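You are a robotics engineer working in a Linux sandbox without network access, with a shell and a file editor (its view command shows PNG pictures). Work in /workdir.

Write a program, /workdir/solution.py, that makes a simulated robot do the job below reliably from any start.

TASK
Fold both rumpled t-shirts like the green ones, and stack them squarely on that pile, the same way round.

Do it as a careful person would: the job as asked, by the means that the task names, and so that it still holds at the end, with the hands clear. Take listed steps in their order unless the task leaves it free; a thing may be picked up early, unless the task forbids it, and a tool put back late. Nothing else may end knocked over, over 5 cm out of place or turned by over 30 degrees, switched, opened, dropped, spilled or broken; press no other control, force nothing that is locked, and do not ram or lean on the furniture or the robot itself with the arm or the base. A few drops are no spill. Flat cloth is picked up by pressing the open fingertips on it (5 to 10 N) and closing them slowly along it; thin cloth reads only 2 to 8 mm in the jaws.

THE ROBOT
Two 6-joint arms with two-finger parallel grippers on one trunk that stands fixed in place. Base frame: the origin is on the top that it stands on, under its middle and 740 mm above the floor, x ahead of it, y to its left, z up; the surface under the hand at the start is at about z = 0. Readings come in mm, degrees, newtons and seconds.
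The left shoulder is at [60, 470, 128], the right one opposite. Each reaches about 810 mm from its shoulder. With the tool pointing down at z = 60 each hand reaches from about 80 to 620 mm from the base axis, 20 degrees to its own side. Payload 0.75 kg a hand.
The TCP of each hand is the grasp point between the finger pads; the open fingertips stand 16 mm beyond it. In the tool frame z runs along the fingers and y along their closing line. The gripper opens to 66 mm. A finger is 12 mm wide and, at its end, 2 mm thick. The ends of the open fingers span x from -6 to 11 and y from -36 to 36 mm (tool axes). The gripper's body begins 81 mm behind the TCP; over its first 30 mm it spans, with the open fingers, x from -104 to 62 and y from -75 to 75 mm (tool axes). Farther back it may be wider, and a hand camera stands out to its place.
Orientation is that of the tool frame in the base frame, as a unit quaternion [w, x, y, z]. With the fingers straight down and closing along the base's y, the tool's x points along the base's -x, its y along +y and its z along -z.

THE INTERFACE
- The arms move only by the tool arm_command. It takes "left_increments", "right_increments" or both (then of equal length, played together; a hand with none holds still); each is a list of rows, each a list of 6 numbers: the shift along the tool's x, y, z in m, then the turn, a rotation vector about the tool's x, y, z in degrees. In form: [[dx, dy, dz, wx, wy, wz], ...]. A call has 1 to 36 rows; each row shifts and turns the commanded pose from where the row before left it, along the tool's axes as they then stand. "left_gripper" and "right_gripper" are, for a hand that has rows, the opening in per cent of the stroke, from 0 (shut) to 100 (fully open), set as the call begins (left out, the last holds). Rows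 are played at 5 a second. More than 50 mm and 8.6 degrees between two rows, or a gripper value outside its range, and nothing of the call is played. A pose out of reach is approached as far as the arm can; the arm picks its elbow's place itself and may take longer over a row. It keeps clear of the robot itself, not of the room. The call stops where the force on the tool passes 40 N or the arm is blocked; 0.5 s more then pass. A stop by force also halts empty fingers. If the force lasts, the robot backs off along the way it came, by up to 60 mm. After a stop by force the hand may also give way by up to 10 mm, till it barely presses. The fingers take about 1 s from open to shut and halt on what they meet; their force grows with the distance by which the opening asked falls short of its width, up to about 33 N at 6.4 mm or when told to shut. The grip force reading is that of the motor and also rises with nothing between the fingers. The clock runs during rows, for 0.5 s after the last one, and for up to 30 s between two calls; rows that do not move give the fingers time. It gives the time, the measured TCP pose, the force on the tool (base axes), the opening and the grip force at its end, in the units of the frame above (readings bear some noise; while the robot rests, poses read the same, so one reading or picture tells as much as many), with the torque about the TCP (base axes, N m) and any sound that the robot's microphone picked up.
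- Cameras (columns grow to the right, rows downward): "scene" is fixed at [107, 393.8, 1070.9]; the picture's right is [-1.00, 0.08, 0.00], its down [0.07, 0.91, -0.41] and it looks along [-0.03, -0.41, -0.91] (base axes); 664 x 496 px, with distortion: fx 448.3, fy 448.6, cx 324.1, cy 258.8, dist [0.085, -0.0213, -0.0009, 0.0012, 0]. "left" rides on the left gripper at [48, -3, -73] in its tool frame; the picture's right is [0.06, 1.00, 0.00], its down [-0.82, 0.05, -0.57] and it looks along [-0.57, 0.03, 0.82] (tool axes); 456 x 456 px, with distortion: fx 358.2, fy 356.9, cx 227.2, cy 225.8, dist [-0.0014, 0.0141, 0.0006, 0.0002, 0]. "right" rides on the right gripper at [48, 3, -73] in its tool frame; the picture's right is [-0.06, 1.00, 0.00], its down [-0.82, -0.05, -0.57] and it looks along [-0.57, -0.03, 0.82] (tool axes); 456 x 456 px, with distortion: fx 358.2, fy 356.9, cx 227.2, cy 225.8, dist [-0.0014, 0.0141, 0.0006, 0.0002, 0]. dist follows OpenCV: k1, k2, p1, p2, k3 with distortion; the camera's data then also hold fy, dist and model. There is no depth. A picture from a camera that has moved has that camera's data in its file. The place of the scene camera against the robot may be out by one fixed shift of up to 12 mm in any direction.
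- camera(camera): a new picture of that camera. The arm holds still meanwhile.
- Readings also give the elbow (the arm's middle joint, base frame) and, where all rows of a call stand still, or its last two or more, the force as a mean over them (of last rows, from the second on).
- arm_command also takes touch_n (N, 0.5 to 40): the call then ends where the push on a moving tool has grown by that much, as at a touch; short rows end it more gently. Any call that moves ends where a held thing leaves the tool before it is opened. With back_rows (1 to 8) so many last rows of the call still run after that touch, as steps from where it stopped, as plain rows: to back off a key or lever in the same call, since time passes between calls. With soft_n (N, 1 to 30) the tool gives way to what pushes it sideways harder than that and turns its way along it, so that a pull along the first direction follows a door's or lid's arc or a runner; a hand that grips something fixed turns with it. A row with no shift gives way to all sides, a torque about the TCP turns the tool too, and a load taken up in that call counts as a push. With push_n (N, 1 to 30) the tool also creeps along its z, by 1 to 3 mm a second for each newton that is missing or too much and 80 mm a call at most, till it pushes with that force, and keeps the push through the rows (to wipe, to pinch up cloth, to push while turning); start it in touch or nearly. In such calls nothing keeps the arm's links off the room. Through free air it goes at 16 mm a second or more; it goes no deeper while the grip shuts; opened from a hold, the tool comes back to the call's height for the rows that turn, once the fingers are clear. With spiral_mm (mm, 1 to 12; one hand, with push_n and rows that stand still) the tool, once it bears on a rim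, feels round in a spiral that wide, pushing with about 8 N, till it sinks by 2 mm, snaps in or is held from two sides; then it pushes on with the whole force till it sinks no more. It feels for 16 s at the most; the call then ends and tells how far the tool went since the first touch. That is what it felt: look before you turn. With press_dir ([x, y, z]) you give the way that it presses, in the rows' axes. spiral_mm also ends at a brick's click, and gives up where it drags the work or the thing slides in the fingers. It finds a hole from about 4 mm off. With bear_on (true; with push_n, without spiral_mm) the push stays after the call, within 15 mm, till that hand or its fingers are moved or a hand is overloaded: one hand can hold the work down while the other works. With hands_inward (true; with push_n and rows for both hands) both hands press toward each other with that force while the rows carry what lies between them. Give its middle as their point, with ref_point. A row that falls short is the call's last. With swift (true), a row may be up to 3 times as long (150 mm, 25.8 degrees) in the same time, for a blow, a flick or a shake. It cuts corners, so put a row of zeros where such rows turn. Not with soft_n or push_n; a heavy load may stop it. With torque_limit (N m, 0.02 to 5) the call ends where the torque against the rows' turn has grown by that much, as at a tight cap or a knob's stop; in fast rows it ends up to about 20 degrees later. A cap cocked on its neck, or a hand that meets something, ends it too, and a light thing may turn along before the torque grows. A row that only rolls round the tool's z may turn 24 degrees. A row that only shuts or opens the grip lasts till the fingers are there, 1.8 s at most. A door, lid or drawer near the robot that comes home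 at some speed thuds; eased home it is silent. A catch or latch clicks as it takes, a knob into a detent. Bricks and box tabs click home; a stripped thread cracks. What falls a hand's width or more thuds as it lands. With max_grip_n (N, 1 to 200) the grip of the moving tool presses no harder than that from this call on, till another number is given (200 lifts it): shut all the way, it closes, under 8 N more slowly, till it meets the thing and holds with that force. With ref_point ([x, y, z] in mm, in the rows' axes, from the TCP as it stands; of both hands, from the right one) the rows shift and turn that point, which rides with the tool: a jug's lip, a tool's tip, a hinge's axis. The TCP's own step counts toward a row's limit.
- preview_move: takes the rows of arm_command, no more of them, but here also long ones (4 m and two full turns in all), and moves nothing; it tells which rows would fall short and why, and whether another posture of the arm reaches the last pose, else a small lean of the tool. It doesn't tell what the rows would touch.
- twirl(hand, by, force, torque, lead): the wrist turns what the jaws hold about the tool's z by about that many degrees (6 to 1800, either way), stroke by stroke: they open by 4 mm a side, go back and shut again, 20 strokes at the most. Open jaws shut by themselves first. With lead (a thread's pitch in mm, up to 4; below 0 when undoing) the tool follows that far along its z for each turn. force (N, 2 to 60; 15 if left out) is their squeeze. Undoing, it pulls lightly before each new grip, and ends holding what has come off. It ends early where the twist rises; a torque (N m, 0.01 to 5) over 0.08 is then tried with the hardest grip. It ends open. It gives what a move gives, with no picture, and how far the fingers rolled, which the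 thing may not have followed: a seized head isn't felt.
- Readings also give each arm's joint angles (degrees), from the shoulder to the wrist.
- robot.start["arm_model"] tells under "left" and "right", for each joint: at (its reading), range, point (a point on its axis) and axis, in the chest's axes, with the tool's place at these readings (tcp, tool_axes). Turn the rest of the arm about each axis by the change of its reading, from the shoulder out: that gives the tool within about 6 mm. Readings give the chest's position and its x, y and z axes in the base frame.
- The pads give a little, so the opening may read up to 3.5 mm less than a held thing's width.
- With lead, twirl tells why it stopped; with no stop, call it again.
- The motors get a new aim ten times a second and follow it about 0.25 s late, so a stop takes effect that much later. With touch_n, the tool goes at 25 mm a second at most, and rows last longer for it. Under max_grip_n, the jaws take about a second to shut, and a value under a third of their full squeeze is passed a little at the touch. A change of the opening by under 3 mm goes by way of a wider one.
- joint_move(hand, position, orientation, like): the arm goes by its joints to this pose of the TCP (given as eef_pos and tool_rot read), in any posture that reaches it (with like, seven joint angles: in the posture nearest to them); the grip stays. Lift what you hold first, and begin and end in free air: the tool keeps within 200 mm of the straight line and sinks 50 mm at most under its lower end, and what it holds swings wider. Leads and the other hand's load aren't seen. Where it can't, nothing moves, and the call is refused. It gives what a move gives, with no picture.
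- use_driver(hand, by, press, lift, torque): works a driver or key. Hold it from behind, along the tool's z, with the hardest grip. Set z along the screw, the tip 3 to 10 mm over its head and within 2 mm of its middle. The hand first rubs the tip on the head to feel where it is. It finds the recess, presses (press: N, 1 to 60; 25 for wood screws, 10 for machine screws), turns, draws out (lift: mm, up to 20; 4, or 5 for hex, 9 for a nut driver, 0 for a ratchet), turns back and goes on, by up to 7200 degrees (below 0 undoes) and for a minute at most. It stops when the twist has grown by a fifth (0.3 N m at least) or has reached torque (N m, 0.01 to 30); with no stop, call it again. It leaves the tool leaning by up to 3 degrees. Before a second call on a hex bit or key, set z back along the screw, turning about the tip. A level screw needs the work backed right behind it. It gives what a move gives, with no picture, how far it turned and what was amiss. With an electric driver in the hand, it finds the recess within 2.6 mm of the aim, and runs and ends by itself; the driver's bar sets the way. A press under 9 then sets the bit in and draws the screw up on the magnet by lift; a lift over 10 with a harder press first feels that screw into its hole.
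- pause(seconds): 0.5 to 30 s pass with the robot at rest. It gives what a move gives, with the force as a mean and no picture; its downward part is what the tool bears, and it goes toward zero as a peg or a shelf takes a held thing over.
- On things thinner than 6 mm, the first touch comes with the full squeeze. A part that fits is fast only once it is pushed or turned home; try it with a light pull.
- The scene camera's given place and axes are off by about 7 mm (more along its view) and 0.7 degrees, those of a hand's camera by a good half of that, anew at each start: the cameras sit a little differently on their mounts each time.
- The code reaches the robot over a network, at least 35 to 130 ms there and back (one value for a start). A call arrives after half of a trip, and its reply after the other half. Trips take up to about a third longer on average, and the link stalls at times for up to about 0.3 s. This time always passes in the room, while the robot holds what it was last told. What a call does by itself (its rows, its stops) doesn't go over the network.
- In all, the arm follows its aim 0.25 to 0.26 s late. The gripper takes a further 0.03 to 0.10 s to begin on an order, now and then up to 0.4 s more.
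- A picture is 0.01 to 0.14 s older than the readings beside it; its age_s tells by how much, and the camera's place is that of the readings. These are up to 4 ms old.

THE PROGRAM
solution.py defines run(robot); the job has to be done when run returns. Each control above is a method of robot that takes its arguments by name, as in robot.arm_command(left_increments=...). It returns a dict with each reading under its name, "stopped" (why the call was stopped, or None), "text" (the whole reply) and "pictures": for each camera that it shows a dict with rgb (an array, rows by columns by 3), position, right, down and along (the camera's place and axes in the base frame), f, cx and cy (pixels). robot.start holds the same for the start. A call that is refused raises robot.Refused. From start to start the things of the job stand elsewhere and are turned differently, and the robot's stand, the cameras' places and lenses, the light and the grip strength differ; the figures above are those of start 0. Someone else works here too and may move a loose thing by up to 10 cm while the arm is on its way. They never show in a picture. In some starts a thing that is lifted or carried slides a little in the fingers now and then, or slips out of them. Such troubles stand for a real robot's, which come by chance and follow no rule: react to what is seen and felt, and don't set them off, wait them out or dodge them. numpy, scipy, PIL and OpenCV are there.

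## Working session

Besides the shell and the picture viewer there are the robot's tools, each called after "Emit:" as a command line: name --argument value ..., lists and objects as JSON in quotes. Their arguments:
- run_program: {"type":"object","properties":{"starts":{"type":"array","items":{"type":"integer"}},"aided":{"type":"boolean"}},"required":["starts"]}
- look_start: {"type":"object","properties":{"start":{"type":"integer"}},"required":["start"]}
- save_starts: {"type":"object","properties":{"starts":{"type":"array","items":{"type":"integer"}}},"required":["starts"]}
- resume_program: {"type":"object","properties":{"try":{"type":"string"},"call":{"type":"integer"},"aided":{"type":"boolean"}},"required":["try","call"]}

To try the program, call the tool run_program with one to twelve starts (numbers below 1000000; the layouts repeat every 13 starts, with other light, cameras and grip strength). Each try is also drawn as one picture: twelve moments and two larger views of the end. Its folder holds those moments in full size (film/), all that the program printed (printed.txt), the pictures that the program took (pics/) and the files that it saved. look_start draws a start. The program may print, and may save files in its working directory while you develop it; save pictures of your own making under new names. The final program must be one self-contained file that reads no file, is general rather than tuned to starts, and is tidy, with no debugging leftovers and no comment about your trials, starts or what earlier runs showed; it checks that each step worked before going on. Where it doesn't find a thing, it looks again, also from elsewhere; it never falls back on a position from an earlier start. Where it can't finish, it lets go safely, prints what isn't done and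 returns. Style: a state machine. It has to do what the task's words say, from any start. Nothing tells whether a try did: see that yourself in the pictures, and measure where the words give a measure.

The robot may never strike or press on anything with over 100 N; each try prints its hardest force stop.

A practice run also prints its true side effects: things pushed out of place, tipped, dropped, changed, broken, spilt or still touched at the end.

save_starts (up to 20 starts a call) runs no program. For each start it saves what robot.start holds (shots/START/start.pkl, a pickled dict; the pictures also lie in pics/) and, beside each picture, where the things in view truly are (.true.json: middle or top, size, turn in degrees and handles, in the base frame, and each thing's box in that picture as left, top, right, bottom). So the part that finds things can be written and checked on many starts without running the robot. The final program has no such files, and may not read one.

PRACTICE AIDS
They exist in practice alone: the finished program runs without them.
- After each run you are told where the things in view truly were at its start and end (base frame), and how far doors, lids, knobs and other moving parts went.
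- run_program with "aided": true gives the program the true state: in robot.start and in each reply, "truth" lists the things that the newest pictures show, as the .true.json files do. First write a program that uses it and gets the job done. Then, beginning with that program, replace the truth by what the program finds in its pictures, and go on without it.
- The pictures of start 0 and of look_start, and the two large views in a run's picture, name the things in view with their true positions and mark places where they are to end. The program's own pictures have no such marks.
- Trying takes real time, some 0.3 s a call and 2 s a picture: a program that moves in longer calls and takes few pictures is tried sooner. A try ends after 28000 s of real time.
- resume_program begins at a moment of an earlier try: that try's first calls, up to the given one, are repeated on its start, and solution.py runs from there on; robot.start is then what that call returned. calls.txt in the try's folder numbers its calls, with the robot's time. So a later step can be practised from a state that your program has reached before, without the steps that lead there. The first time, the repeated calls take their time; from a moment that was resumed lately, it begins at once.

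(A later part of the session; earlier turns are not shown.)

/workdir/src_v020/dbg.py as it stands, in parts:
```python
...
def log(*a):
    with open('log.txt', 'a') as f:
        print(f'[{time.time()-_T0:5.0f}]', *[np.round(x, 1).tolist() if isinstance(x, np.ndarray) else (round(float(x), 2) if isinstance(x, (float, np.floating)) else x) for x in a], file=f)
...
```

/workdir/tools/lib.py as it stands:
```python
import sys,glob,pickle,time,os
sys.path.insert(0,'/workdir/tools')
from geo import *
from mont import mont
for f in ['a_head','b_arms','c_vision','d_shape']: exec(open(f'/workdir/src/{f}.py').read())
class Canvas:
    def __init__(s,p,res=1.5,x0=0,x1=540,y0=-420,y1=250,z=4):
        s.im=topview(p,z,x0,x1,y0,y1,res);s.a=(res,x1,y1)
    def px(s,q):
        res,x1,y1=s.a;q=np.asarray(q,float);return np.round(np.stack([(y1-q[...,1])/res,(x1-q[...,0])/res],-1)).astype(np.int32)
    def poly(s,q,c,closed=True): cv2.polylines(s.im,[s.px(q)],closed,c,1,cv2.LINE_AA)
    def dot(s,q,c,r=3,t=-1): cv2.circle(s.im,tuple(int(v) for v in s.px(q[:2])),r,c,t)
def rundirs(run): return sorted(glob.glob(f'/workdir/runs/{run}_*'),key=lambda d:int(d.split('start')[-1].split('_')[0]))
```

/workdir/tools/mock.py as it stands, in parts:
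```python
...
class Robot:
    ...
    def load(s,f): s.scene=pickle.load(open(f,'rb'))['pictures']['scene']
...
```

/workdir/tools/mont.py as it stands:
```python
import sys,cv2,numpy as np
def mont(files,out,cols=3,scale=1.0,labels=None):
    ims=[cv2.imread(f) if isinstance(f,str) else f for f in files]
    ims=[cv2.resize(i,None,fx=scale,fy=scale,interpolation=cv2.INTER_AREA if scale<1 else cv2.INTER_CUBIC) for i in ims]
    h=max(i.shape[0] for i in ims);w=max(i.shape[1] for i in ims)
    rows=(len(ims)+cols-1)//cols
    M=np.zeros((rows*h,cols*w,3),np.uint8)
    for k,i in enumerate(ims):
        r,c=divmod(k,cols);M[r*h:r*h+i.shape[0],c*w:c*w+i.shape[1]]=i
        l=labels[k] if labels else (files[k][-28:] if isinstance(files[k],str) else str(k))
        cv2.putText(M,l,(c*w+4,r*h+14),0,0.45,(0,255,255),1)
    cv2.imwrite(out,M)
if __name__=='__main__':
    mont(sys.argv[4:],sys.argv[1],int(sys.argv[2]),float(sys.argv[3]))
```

View /workdir/pics/m1.png

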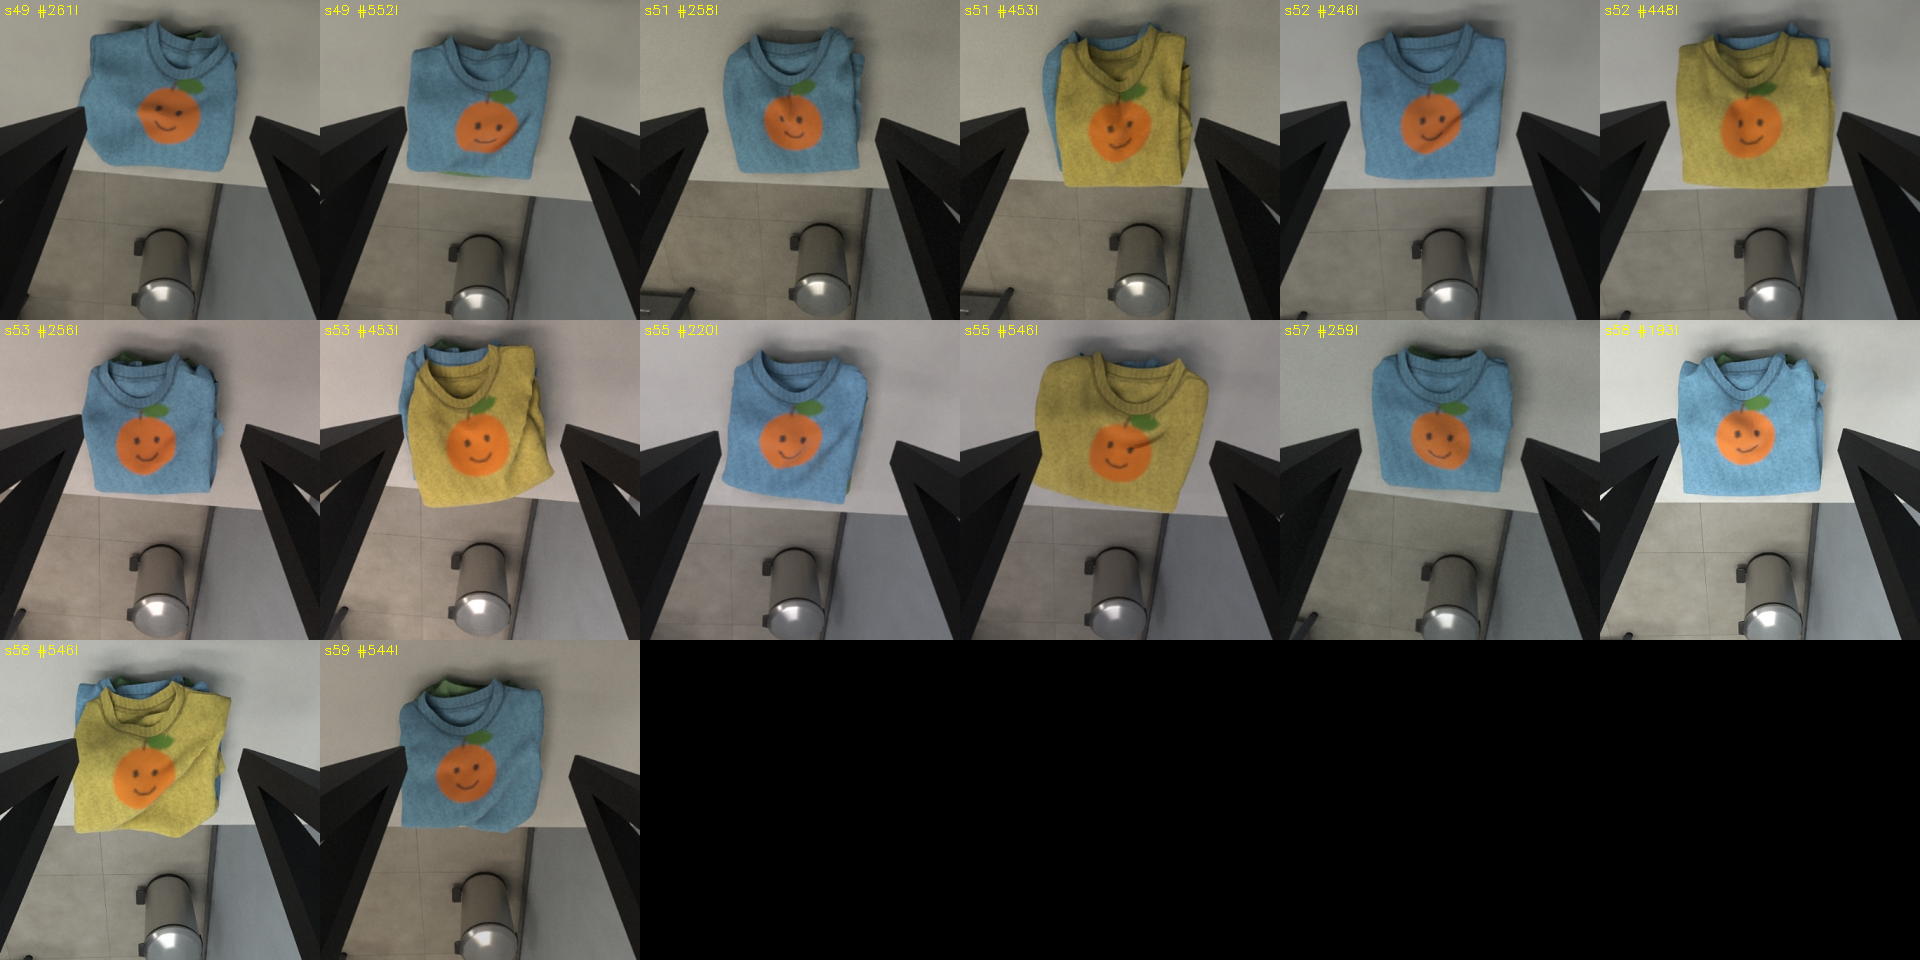

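```bash
cd /workdir && awk '/STATE stack/{c++} c==1' runs/020_start68/log.txt | awk '/STATE unfurl/{exit} {print}' | cut -c1-230; C=350,290,50 R=170 COLS=6 python3 tools/pk.py 020 stack '[-1]' 320
```

```text
[ 2003] STATE stack
[ 2007]    #173 t=255.7 l n=12 p=[376.8, 469.0, 212.2] F=[-2.9, -0.2, -1.7] o=66.0 ff=0.0 swift=True 
[ 2007]    #173 t=255.7 r n=12 p=[383.6, -474.2, 202.2] F=[4.2, 0.6, 0.1] o=66.0 ff=0.2 swift=True 
[ 2007]    resync left [5.1, 0.9, 3.8, -0.2, -0.3, -0.1]
[ 2007]    resync right [-1.8, 4.1, 13.8, 0.5, -0.8, -0.0]
[ 2008]    #174 pic scene
[ 2008] look 31856.0 0.0
[ 2008] packet [269.5, -87.7] -162.05 [185.6, 174.4] 4.59 0.98 None
[ 2008] bites {'left': np.float64(40.81388245082202), 'right': np.float64(46.0)}
[ 2008] pinch {'left': [217.0, -30.0, 22.0, 18.0, 12.0, 0.0], 'right': [265.0, -176.0, 22.0, 18.0, 6.0, 9.0]} 25.3
[ 2013]    #175 t=259.3 l n=12 p=[223.3, -28.6, 63.8] F=[1.7, -0.6, 1.4] o=52.8 ff=0.0 swift=True left_gripper=80 right_gripper=88 
[ 2013]    #175 t=259.3 r n=12 p=[267.7, -178.4, 68.5] F=[-0.5, 1.1, 1.4] o=58.0 ff=0.1 swift=True left_gripper=80 right_gripper=88 
[ 2015]    #176 pic scene
[ 2016]    #177 pic left
[ 2016] match left [222.5, -32.2] guess [5.2, 1.1] got [7.2, 5.1] 0.99
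[ 2017]    #178 pic right
[ 2017] match right [265.1, -176.4] guess [9.7, -8.6] got [13.7, -0.6] 0.99
[ 2025]    #179 t=261.0 l n=3 p=[220.7, -21.2, 30.4] F=[0.7, -0.1, 1.3] o=52.8 ff=0.0  
[ 2025]    #179 t=261.0 r n=3 p=[272.5, -168.7, 30.7] F=[0.3, 0.0, 1.2] o=58.0 ff=0.0  
[ 2058]    #180 t=263.0 l n=7 p=[220.8, -22.8, 23.2] F=[-1.8, 5.9, 10.1] o=53.6 ff=2.1 push_n=5 
[ 2058]    #180 t=263.0 r n=7 p=[273.4, -168.8, 21.8] F=[-1.5, -4.5, 16.2] o=58.4 ff=0.8 push_n=5 
[ 2058] contact left miss [-1.3, 0.4] z 2.16 F 10.1
[ 2058] contact right miss [-1.3, -1.2] z 0.72 F 16.2
[ 2061]    #181 pic left
[ 2063]    #182 pic right
[ 2105]    #183 t=265.1 l n=7 p=[225.5, -42.1, 22.0] F=[0.1, -2.2, 9.5] o=5.2 ff=27.6 left_gripper=0 right_gripper=0 
[ 2105]    #183 t=265.1 r n=7 p=[268.8, -150.1, 21.1] F=[-0.3, -1.1, 6.1] o=6.4 ff=28.2 left_gripper=0 right_gripper=0 
[ 2105] pinched left miss [1.2, -2.5] 7.11 5.2
[ 2105] pinched right miss [-4.6, 4.9] 6.1 6.4
[ 2108]    #184 pic left
[ 2110]    #185 pic right
[ 2174]    #186 t=267.7 l n=9 p=[297.5, -12.8, 243.4] F=[-2.8, 4.6, -1.6] o=4.8 ff=28.1  
[ 2174]    #186 t=267.7 r n=9 p=[335.3, -127.2, 245.7] F=[-2.9, -2.8, -1.6] o=6.0 ff=28.0  
[ 2257]    #187 t=270.8 l n=12 p=[362.5, 340.1, 252.7] F=[2.4, 0.1, 0.5] o=4.8 ff=28.3  
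[ 2257]    #187 t=270.8 r n=12 p=[360.7, 223.2, 232.9] F=[-1.6, -1.9, 0.4] o=6.0 ff=28.3  
[ 2257]    traced {'left': [1, 3, -4, -1, -1, 0], 'right': [3, -1, 5, -1, -58, 0]}
[ 2260]    #188 pic scene
[ 2286]    #189 t=272.3 l n=4 p=[411.1, 341.2, 224.7] F=[-3.5, -1.3, -1.6] o=4.8 ff=27.9  
[ 2286]    #189 t=272.3 r n=4 p=[414.1, 220.8, 208.4] F=[-3.2, -6.7, -0.8] o=6.0 ff=27.7  
[ 2286]    traced {'left': [5, 1, -2, 0, 0, 0], 'right': [0, 0, 3, 1, -62, 0]}
[ 2307]    #190 t=273.5 l n=3 p=[403.2, 342.8, 163.7] F=[2.7, -1.6, 1.0] o=4.8 ff=28.0  
[ 2307]    #190 t=273.5 r n=3 p=[402.4, 222.5, 163.0] F=[-0.5, 0.9, 1.1] o=6.0 ff=28.2  
[ 2307]    traced {'left': [-4, -1, 0, 0, 0, 0], 'right': [-5, -1, -9, 0, -55, 0]}
[ 2329]    #191 t=274.7 l n=3 p=[358.9, 343.6, 129.9] F=[3.6, -0.4, 0.4] o=4.8 ff=28.3  
[ 2329]    #191 t=274.7 r n=3 p=[359.6, 222.7, 104.8] F=[3.3, 7.0, -0.6] o=6.0 ff=28.0  
[ 2329]    traced {'left': [-2, -1, 1, 0, 0, 0], 'right': [-2, 1, 19, 0, -44, 0]}
[ 2346]    #192 t=275.7 l n=2 p=[324.9, 343.5, 100.3] F=[3.0, 0.1, 0.7] o=4.8 ff=28.1  
[ 2346]    #192 t=275.7 r n=2 p=[324.3, 224.4, 84.4] F=[1.4, 7.5, -2.1] o=6.0 ff=28.1  
[ 2346]    traced {'left': [0, 0, -2, 0, 0, 0], 'right': [1, 1, 8, 0, -38, 0]}
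[ 2364]    #193 t=276.6 l n=1 p=[318.0, 343.6, 83.3] F=[1.1, -0.3, 1.9] o=4.8 ff=28.2  
[ 2364]    #193 t=276.6 r n=1 p=[319.7, 223.3, 81.7] F=[0.6, 1.1, -1.2] o=6.0 ff=27.7  
[ 2364]    traced {'left': [0, 0, -5, 0, -1, 0], 'right': [0, 2, -8, 0, -36, 0]}
[ 2385]    #194 t=277.4 l n=1 p=[317.9, 343.0, 72.1] F=[0.7, 0.0, 4.1] o=4.8 ff=28.2  
[ 2385]    #194 t=277.4 r n=1 p=[320.4, 225.1, 82.5] F=[-1.6, -2.8, 0.4] o=6.0 ff=28.3  
[ 2385]    traced {'left': [0, 1, 0, 0, 0, 0], 'right': [-1, 0, -16, 0, -37, 0]}
[ 2388]    #195 pic scene
[ 2416]    #196 t=278.8 r n=1 p=[320.1, 225.0, 81.3] F=[-2.5, -5.1, -0.3] o=26.0 ff=0.1 right_gripper=39 
[ 2436]    #197 t=279.8 r n=2 p=[315.4, 202.3, 77.8] F=[3.4, 6.8, -1.6] o=26.0 ff=0.0  
[ 2436]    traced {'right': [5, -1, 15, 0, 1, 0]}
[ 2455]    #198 t=280.8 r n=2 p=[320.3, 176.9, 101.7] F=[2.0, 6.4, -1.8] o=26.0 ff=0.1  
[ 2455]    traced {'right': [-1, 0, -3, 0, 0, 0]}
[ 2473]    #199 t=281.7 r n=2 p=[318.8, 168.7, 172.9] F=[0.5, 0.1, -1.6] o=26.0 ff=0.0  
[ 2498]    #200 t=283.1 l n=1 p=[316.2, 343.6, 70.6] F=[-1.7, -0.8, 1.2] o=25.6 ff=0.0 left_gripper=39 
[ 2511]    #201 t=283.8 l n=1 p=[319.1, 362.5, 74.3] F=[2.0, -0.9, -0.9] o=26.0 ff=0.3  
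[ 2511]    traced {'left': [-1, 2, 1, 0, 0, 0]}
[ 2524]    #202 t=284.6 l n=1 p=[318.4, 386.0, 76.9] F=[3.6, -0.4, -0.6] o=26.0 ff=0.6  
[ 2524]    traced {'left': [0, 0, 1, 0, 0, 0]}
[ 2538]    #203 t=285.6 l n=2 p=[312.3, 395.0, 148.4] F=[-0.9, 0.4, -1.5] o=25.6 ff=0.1  
[ 2538] STATE check_stack
[ 2546]    #204 t=288.4 r n=11 p=[386.3, -466.2, 210.7] F=[2.7, 0.5, 0.7] o=26.0 ff=0.1 swift=True 
[ 2546]    resync right [-4.4, -3.9, 5.3, -0.2, -0.2, -0.1]
[ 2549]    #205 t=290.8 l n=6 p=[304.3, 294.9, 312.9] F=[-3.5, 2.0, -3.1] o=65.6 ff=0.1 swift=True left_gripper=100 
[ 2550]    #206 pic left
[ 2550] stacked [3.8, 0.2] -9.62 [167.8, 176.4] 12.32 0.98 [[-5.4, 11.3], [0.4, 7.6]] does not lie squarely on the pile
[ 2550] STATE assess
[ 2552]    #207 t=292.7 l n=5 p=[384.7, 464.8, 219.1] F=[4.2, 0.4, 1.9] o=65.6 ff=0.1 swift=True 
[ 2552]    resync left [-2.4, 5.2, -3.1, -0.5, 1.1, 0.5]
[ 2554]    #208 pic scene
[ 2554] look 30588.0 0.2
[ 2556]    #209 t=294.3 l n=4 p=[352.2, 337.1, 210.3] F=[-0.5, 0.5, -1.1] o=65.6 ff=0.1 swift=True 
[ 2556]    #209 t=294.3 r n=4 p=[360.7, -578.9, 272.2] F=[-2.2, 1.0, -2.5] o=26.0 ff=0.1 swift=True 
[ 2556]    resync left [-0.6, -3.4, 5.7, 0.2, -0.6, -0.7]
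[ 2556]    resync right [1.9, -1.4, 3.8, -0.3, 0.2, -0.2]
[ 2558]    #210 pic scene
[ 2558] look 25092.0 0.32
[ 2560]    #211 t=296.3 l n=6 p=[171.0, 169.6, 204.0] F=[-1.3, 2.7, -0.9] o=65.6 ff=0.0 swift=True 
[ 2560]    #211 t=296.3 r n=6 p=[352.3, -341.1, 212.3] F=[1.2, -0.9, 1.4] o=26.0 ff=0.1 swift=True 
[ 2560]    resync left [-1.0, -2.5, 12.0, -0.2, 0.6, -0.8]
[ 2560]    resync right [-0.6, 7.2, 3.7, 0.4, -0.2, 0.6]
[ 2561]    #212 pic scene
[ 2562] look 30596.0 0.24
```

View /workdir/pics/m1.png

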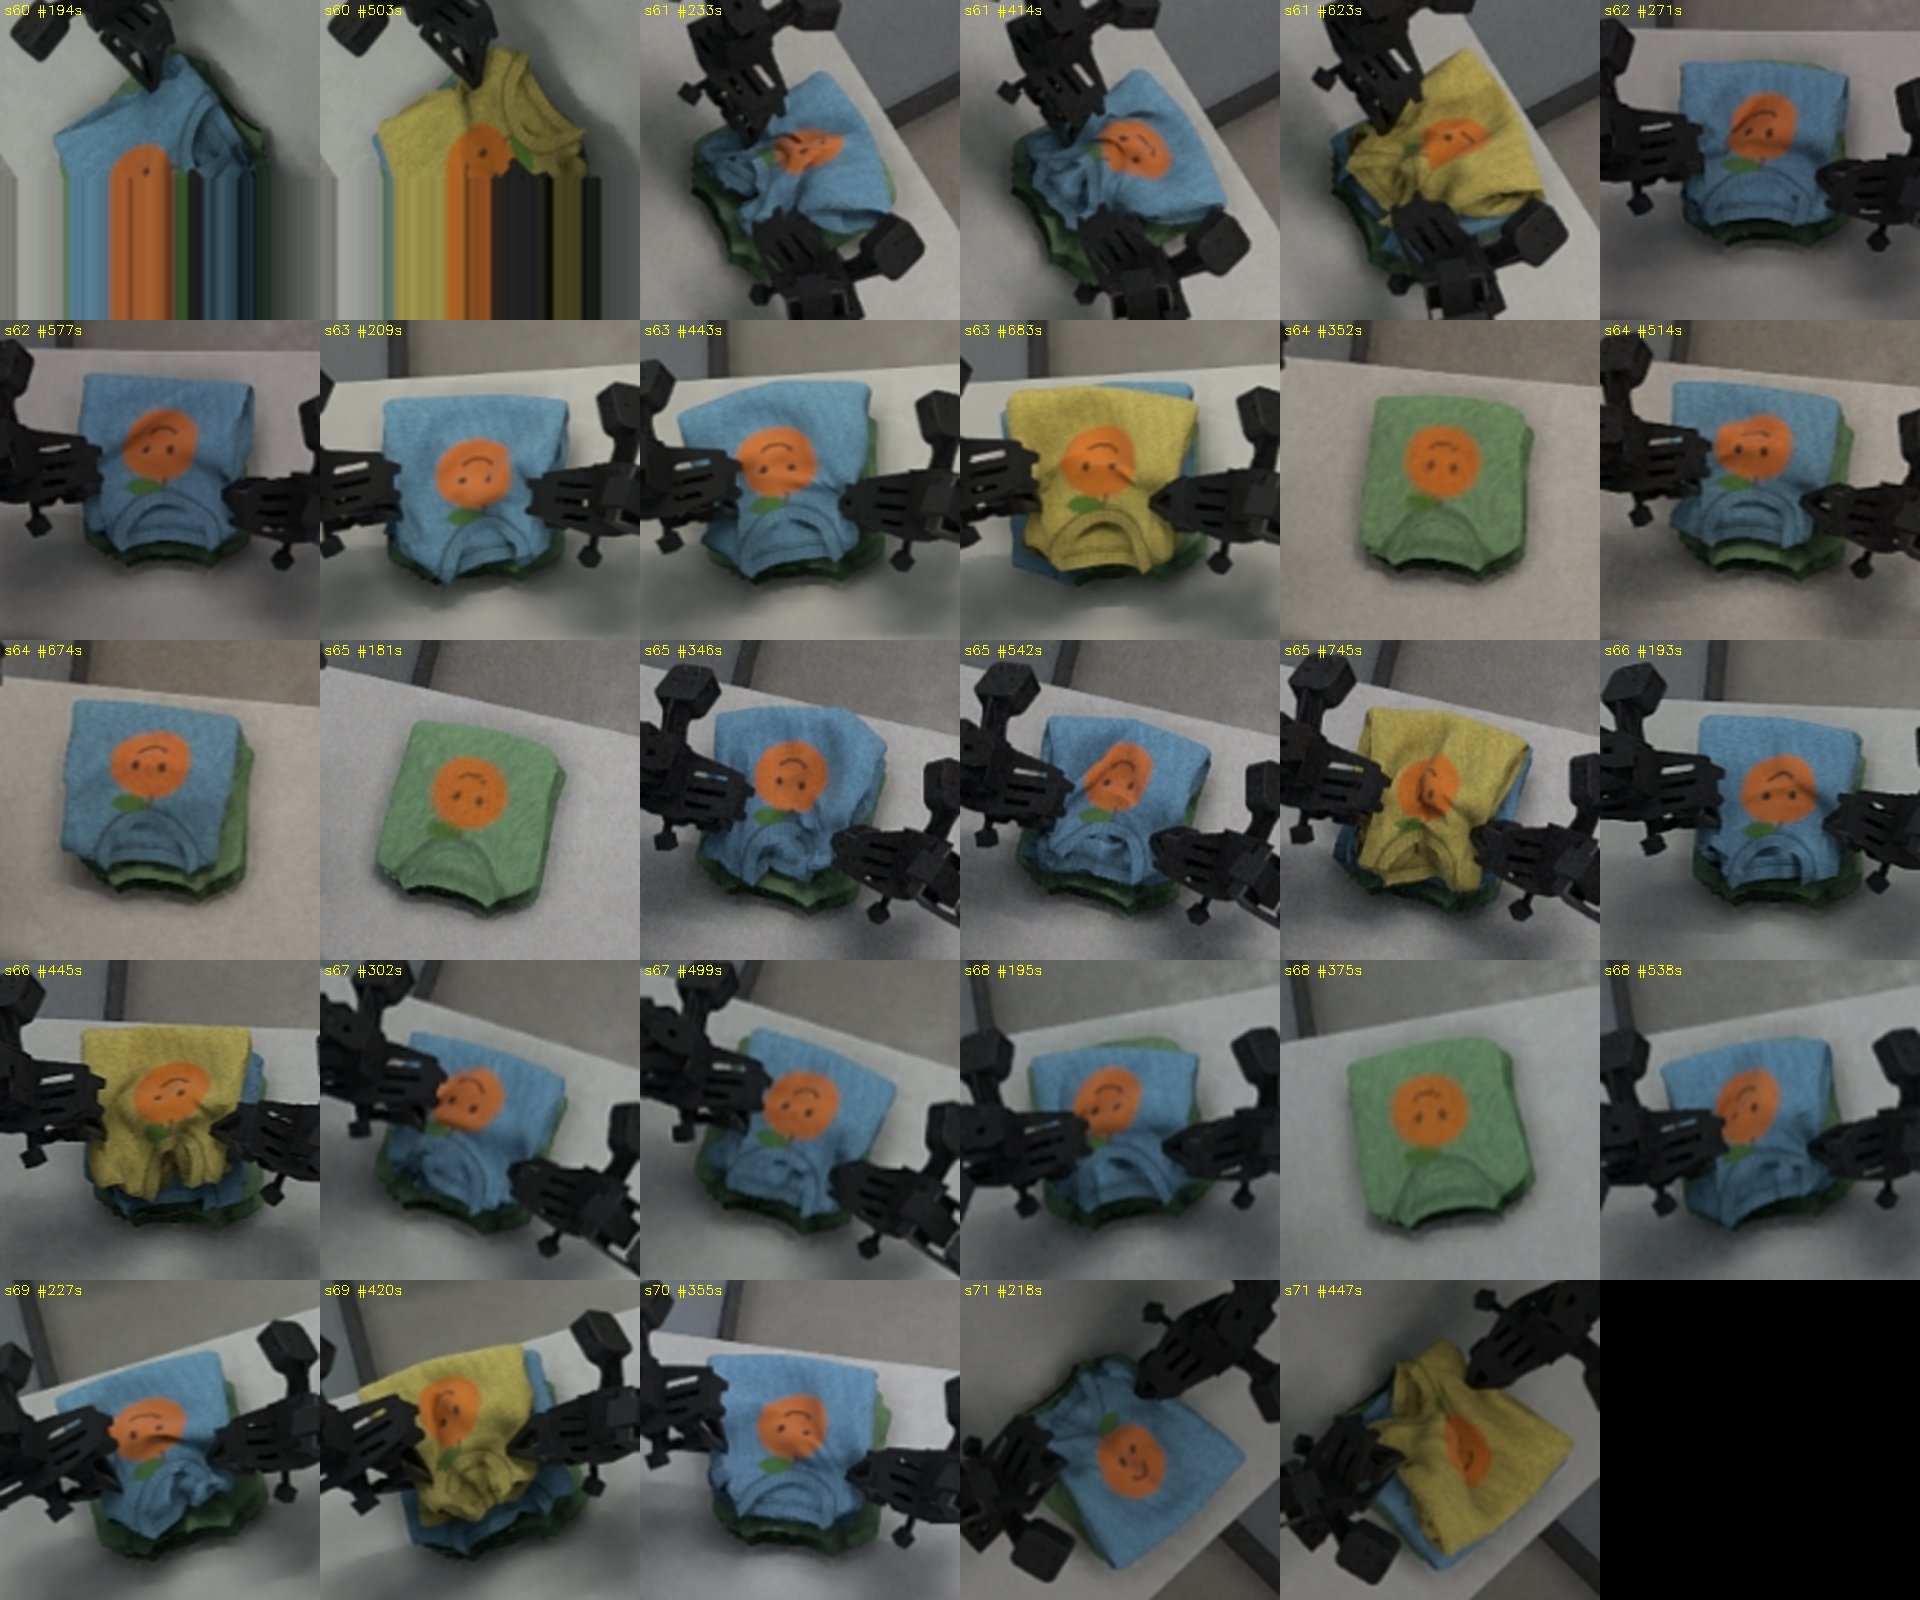

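```bash
cd /workdir && cat tools/lib.py | head -80; cat > tools/ba.py <<'E'
# ba.py RUN [only]: packet on table, held on the pile, released (scene camera, rectified)
exec(open('/workdir/tools/lib.py').read())
import re
run=sys.argv[1];only=eval(sys.argv[2]) if len(sys.argv)>2 else None;ims=[];lab=[]
for d in rundirs(run):
    st=int(d.split('start')[-1].split('_')[0])
    if only and st not in only: continue
    cur=None;pics=[];pend=None;nst=0
    for l in open(d+'/log.txt'):
        if 'STATE' in l:
            cur=l.split()[-1]
            if cur=='stack': pics=[]
            if cur=='check_stack': pend=pics
            if cur=='next_shirt': nst+=1
            if cur=='stack': z=30+27*max(nst,1)
        m=re.search(r'packet \[(\S+), (\S+)\]',l)
        if m: c=float(m.group(1)),float(m.group(2))
        m=re.search(r'#(\d+) pic scene',l)
        if m:
            n=int(m.group(1))
            if cur=='stack': pics.append(n)
            elif pend:
                for k,cc,zz in ((pend[0],c,15),(pend[-1],(350,294),z),(n,(350,294),z)):
                    p=pickle.load(open(f'{d}/rec/{k:03d}_scene.pkl','rb'))['pictures']['scene']
                    ims.append(Canvas(p,res=0.9,x0=cc[0]-140,x1=cc[0]+140,y0=cc[1]-140,y1=cc[1]+140,z=zz).im[:310,:310]);lab.append(f'    s{st} #{k}')
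                pend=None
mont(ims,'/workdir/pics/m1.png',6,1,lab)
E
python3 tools/ba.py 020 '(61,62,65,67,68)'
```

```text
import sys,glob,pickle,time,os
sys.path.insert(0,'/workdir/tools')
from geo import *
from mont import mont
for f in ['a_head','b_arms','c_vision','d_shape']: exec(open(f'/workdir/src/{f}.py').read())
class Canvas:
    def __init__(s,p,res=1.5,x0=0,x1=540,y0=-420,y1=250,z=4):
        s.im=topview(p,z,x0,x1,y0,y1,res);s.a=(res,x1,y1)
    def px(s,q):
        res,x1,y1=s.a;q=np.asarray(q,float);return np.round(np.stack([(y1-q[...,1])/res,(x1-q[...,0])/res],-1)).astype(np.int32)
    def poly(s,q,c,closed=True): cv2.polylines(s.im,[s.px(q)],closed,c,1,cv2.LINE_AA)
    def dot(s,q,c,r=3,t=-1): cv2.circle(s.im,tuple(int(v) for v in s.px(q[:2])),r,c,t)
def rundirs(run): return sorted(glob.glob(f'/workdir/runs/{run}_*'),key=lambda d:int(d.split('start')[-1].split('_')[0]))
```

View /workdir/pics/m1.png

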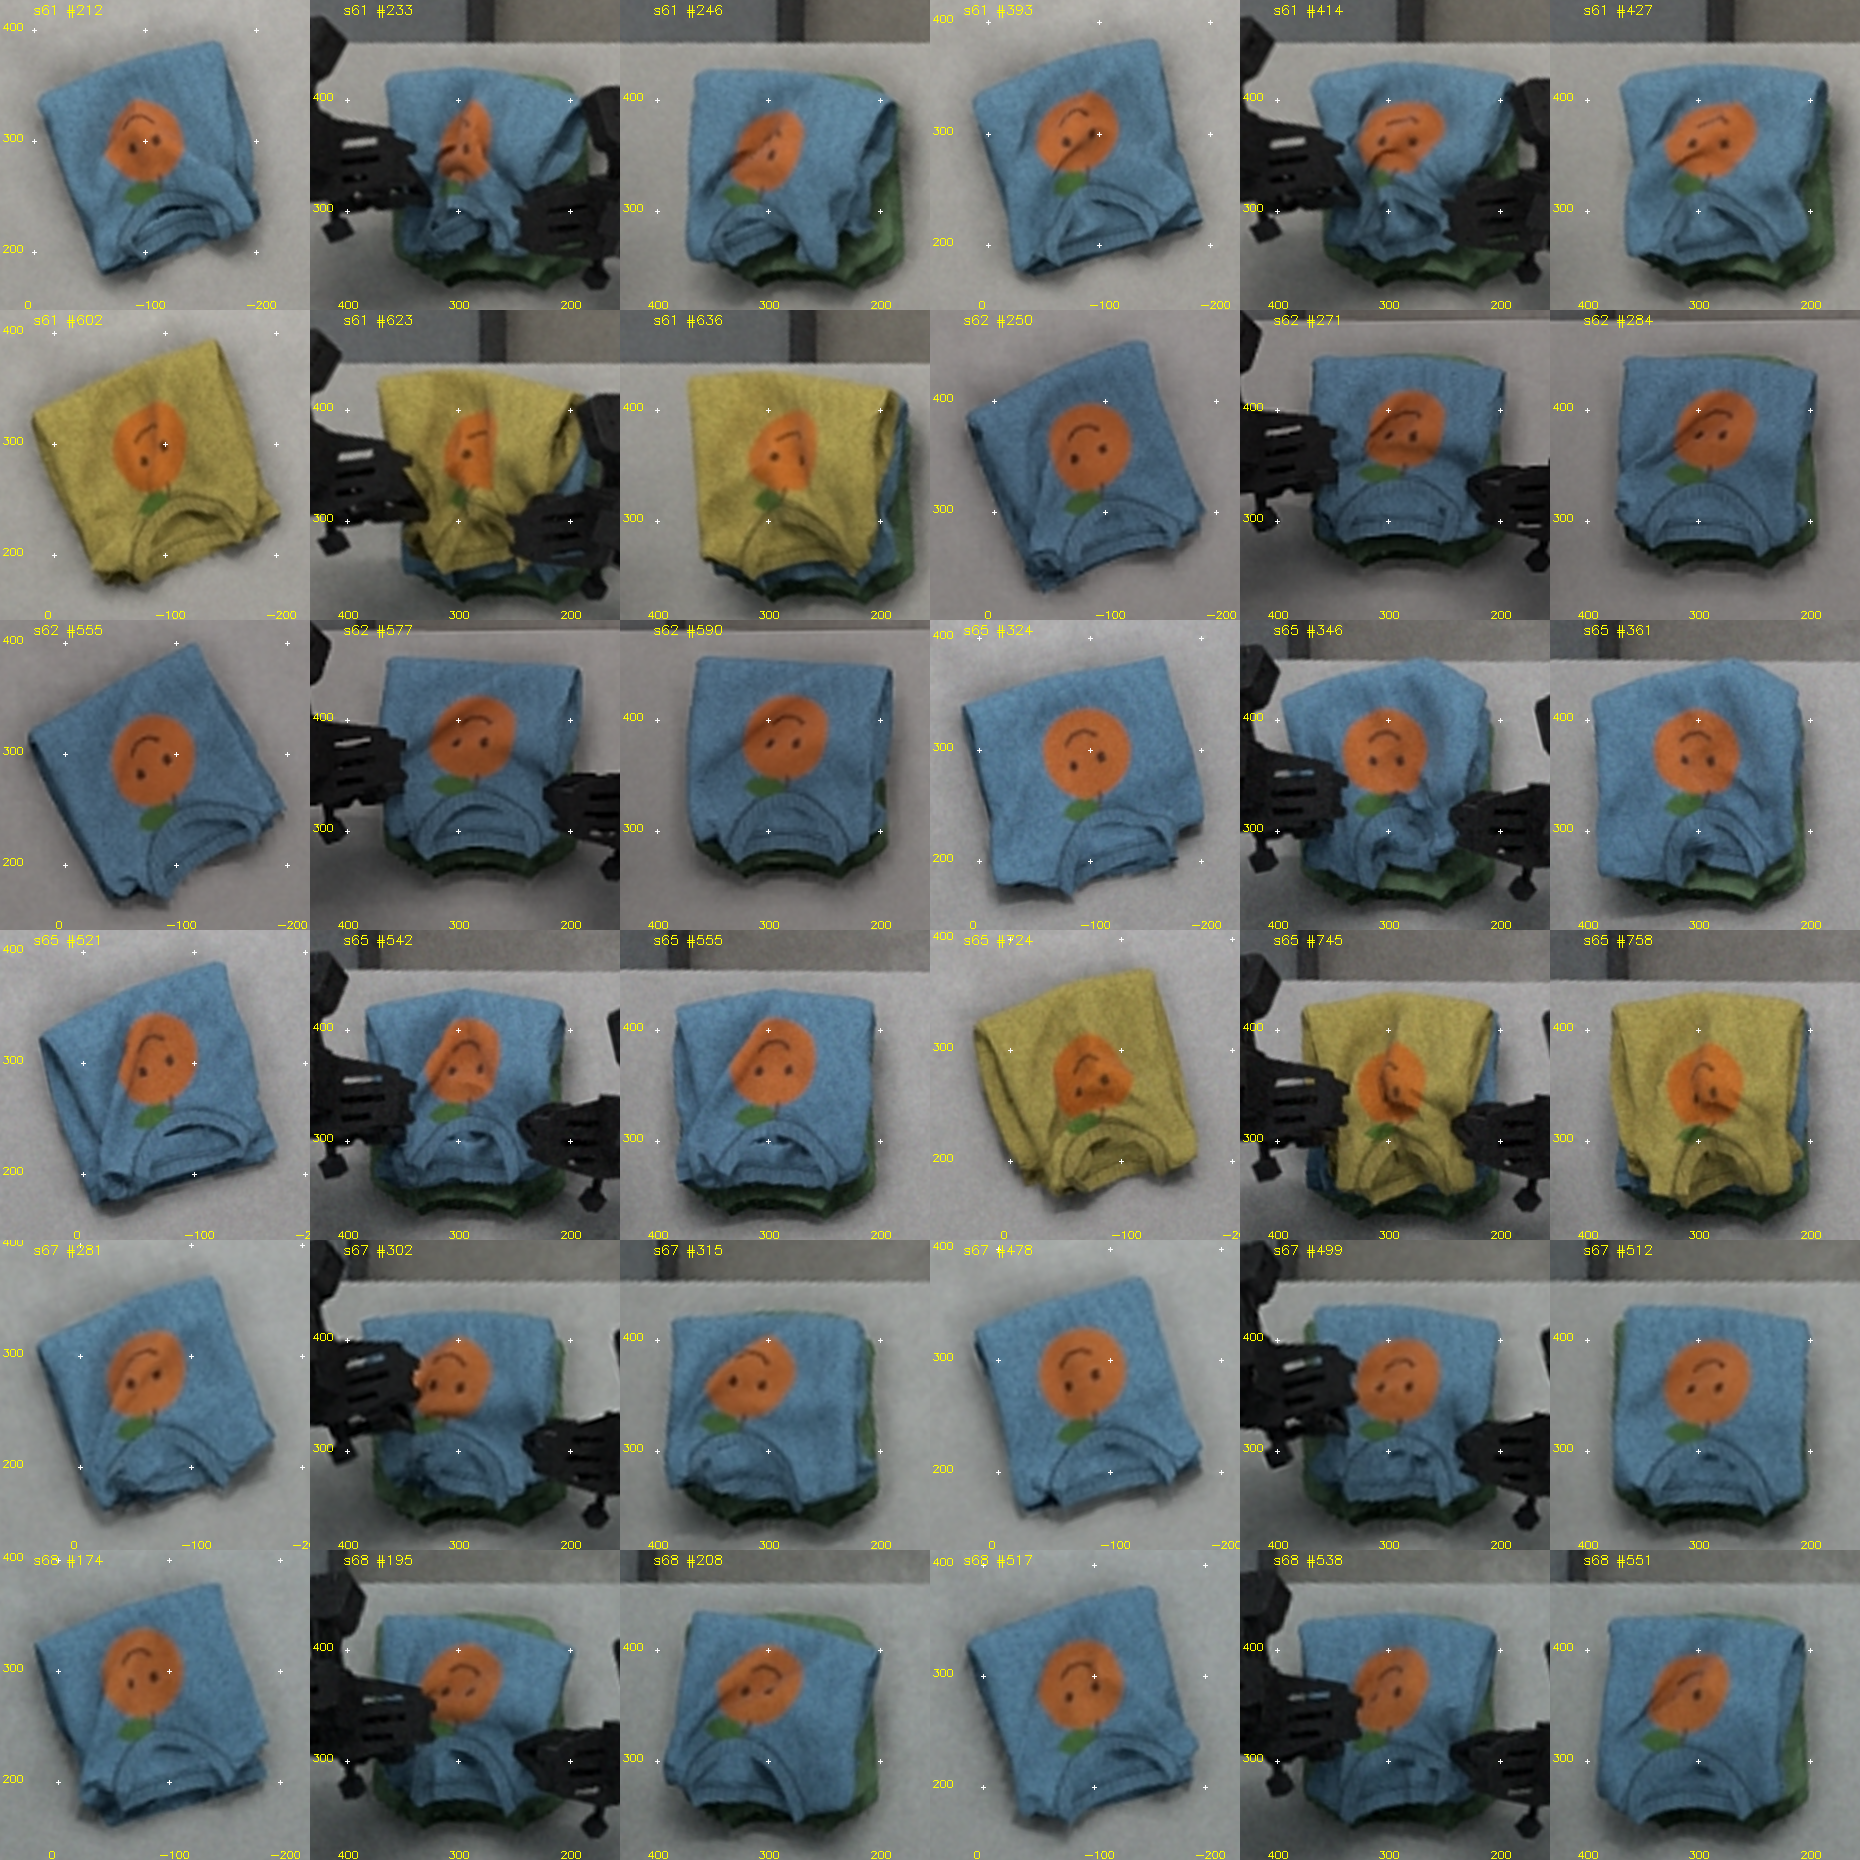

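```bash
cd /workdir && cat > tools/stages.py <<'E'
# stages.py RUN [only] [res]: open, one side, strip, swung strip, towed, packet
exec(open('/workdir/tools/lib.py').read())
import re
run=sys.argv[1];only=eval(sys.argv[2]) if len(sys.argv)>2 else None;ims=[];lab=[]
for d in rundirs(run):
    st=int(d.split('start')[-1].split('_')[0])
    if only and st not in only: continue
    hist=[]
    for l in open(d+'/log.txt'):
        if 'STATE' in l: hist.append((l.split()[-1],[]))
        m=re.search(r'#(\d+) pic scene',l)
        if m: hist[-1][1].append(int(m.group(1)))
        m=re.search(r'packet \[(\S+), (\S+)\]',l)
        if m:
            fs=[h for h in hist if h[0]=='fold_side'][-2:];sw=[h for h in hist if h[0]=='swing_strip'][-1];fh=[h for h in hist if h[0]=='fold_in_half'][-1]
            for k,cc in ((fs[0][1][0],(230,0)),(fs[1][1][0],(230,0)),(sw[1][0],(230,0)),(fh[1][0],(250,-110)),(hist[-1][1][0],(250,-110))):
                p=pickle.load(open(f'{d}/rec/{k:03d}_scene.pkl','rb'))['pictures']['scene']
                ims.append(Canvas(p,res=1.25,x0=cc[0]-240,x1=cc[0]+240,y0=cc[1]-240,y1=cc[1]+240,z=6).im[:384,:384]);lab.append(f'    s{st} #{k}')
mont(ims,'/workdir/pics/m1.png',5,1,lab)
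E
python3 tools/stages.py 020 '(61,62)'
```

```text
(no output)
```

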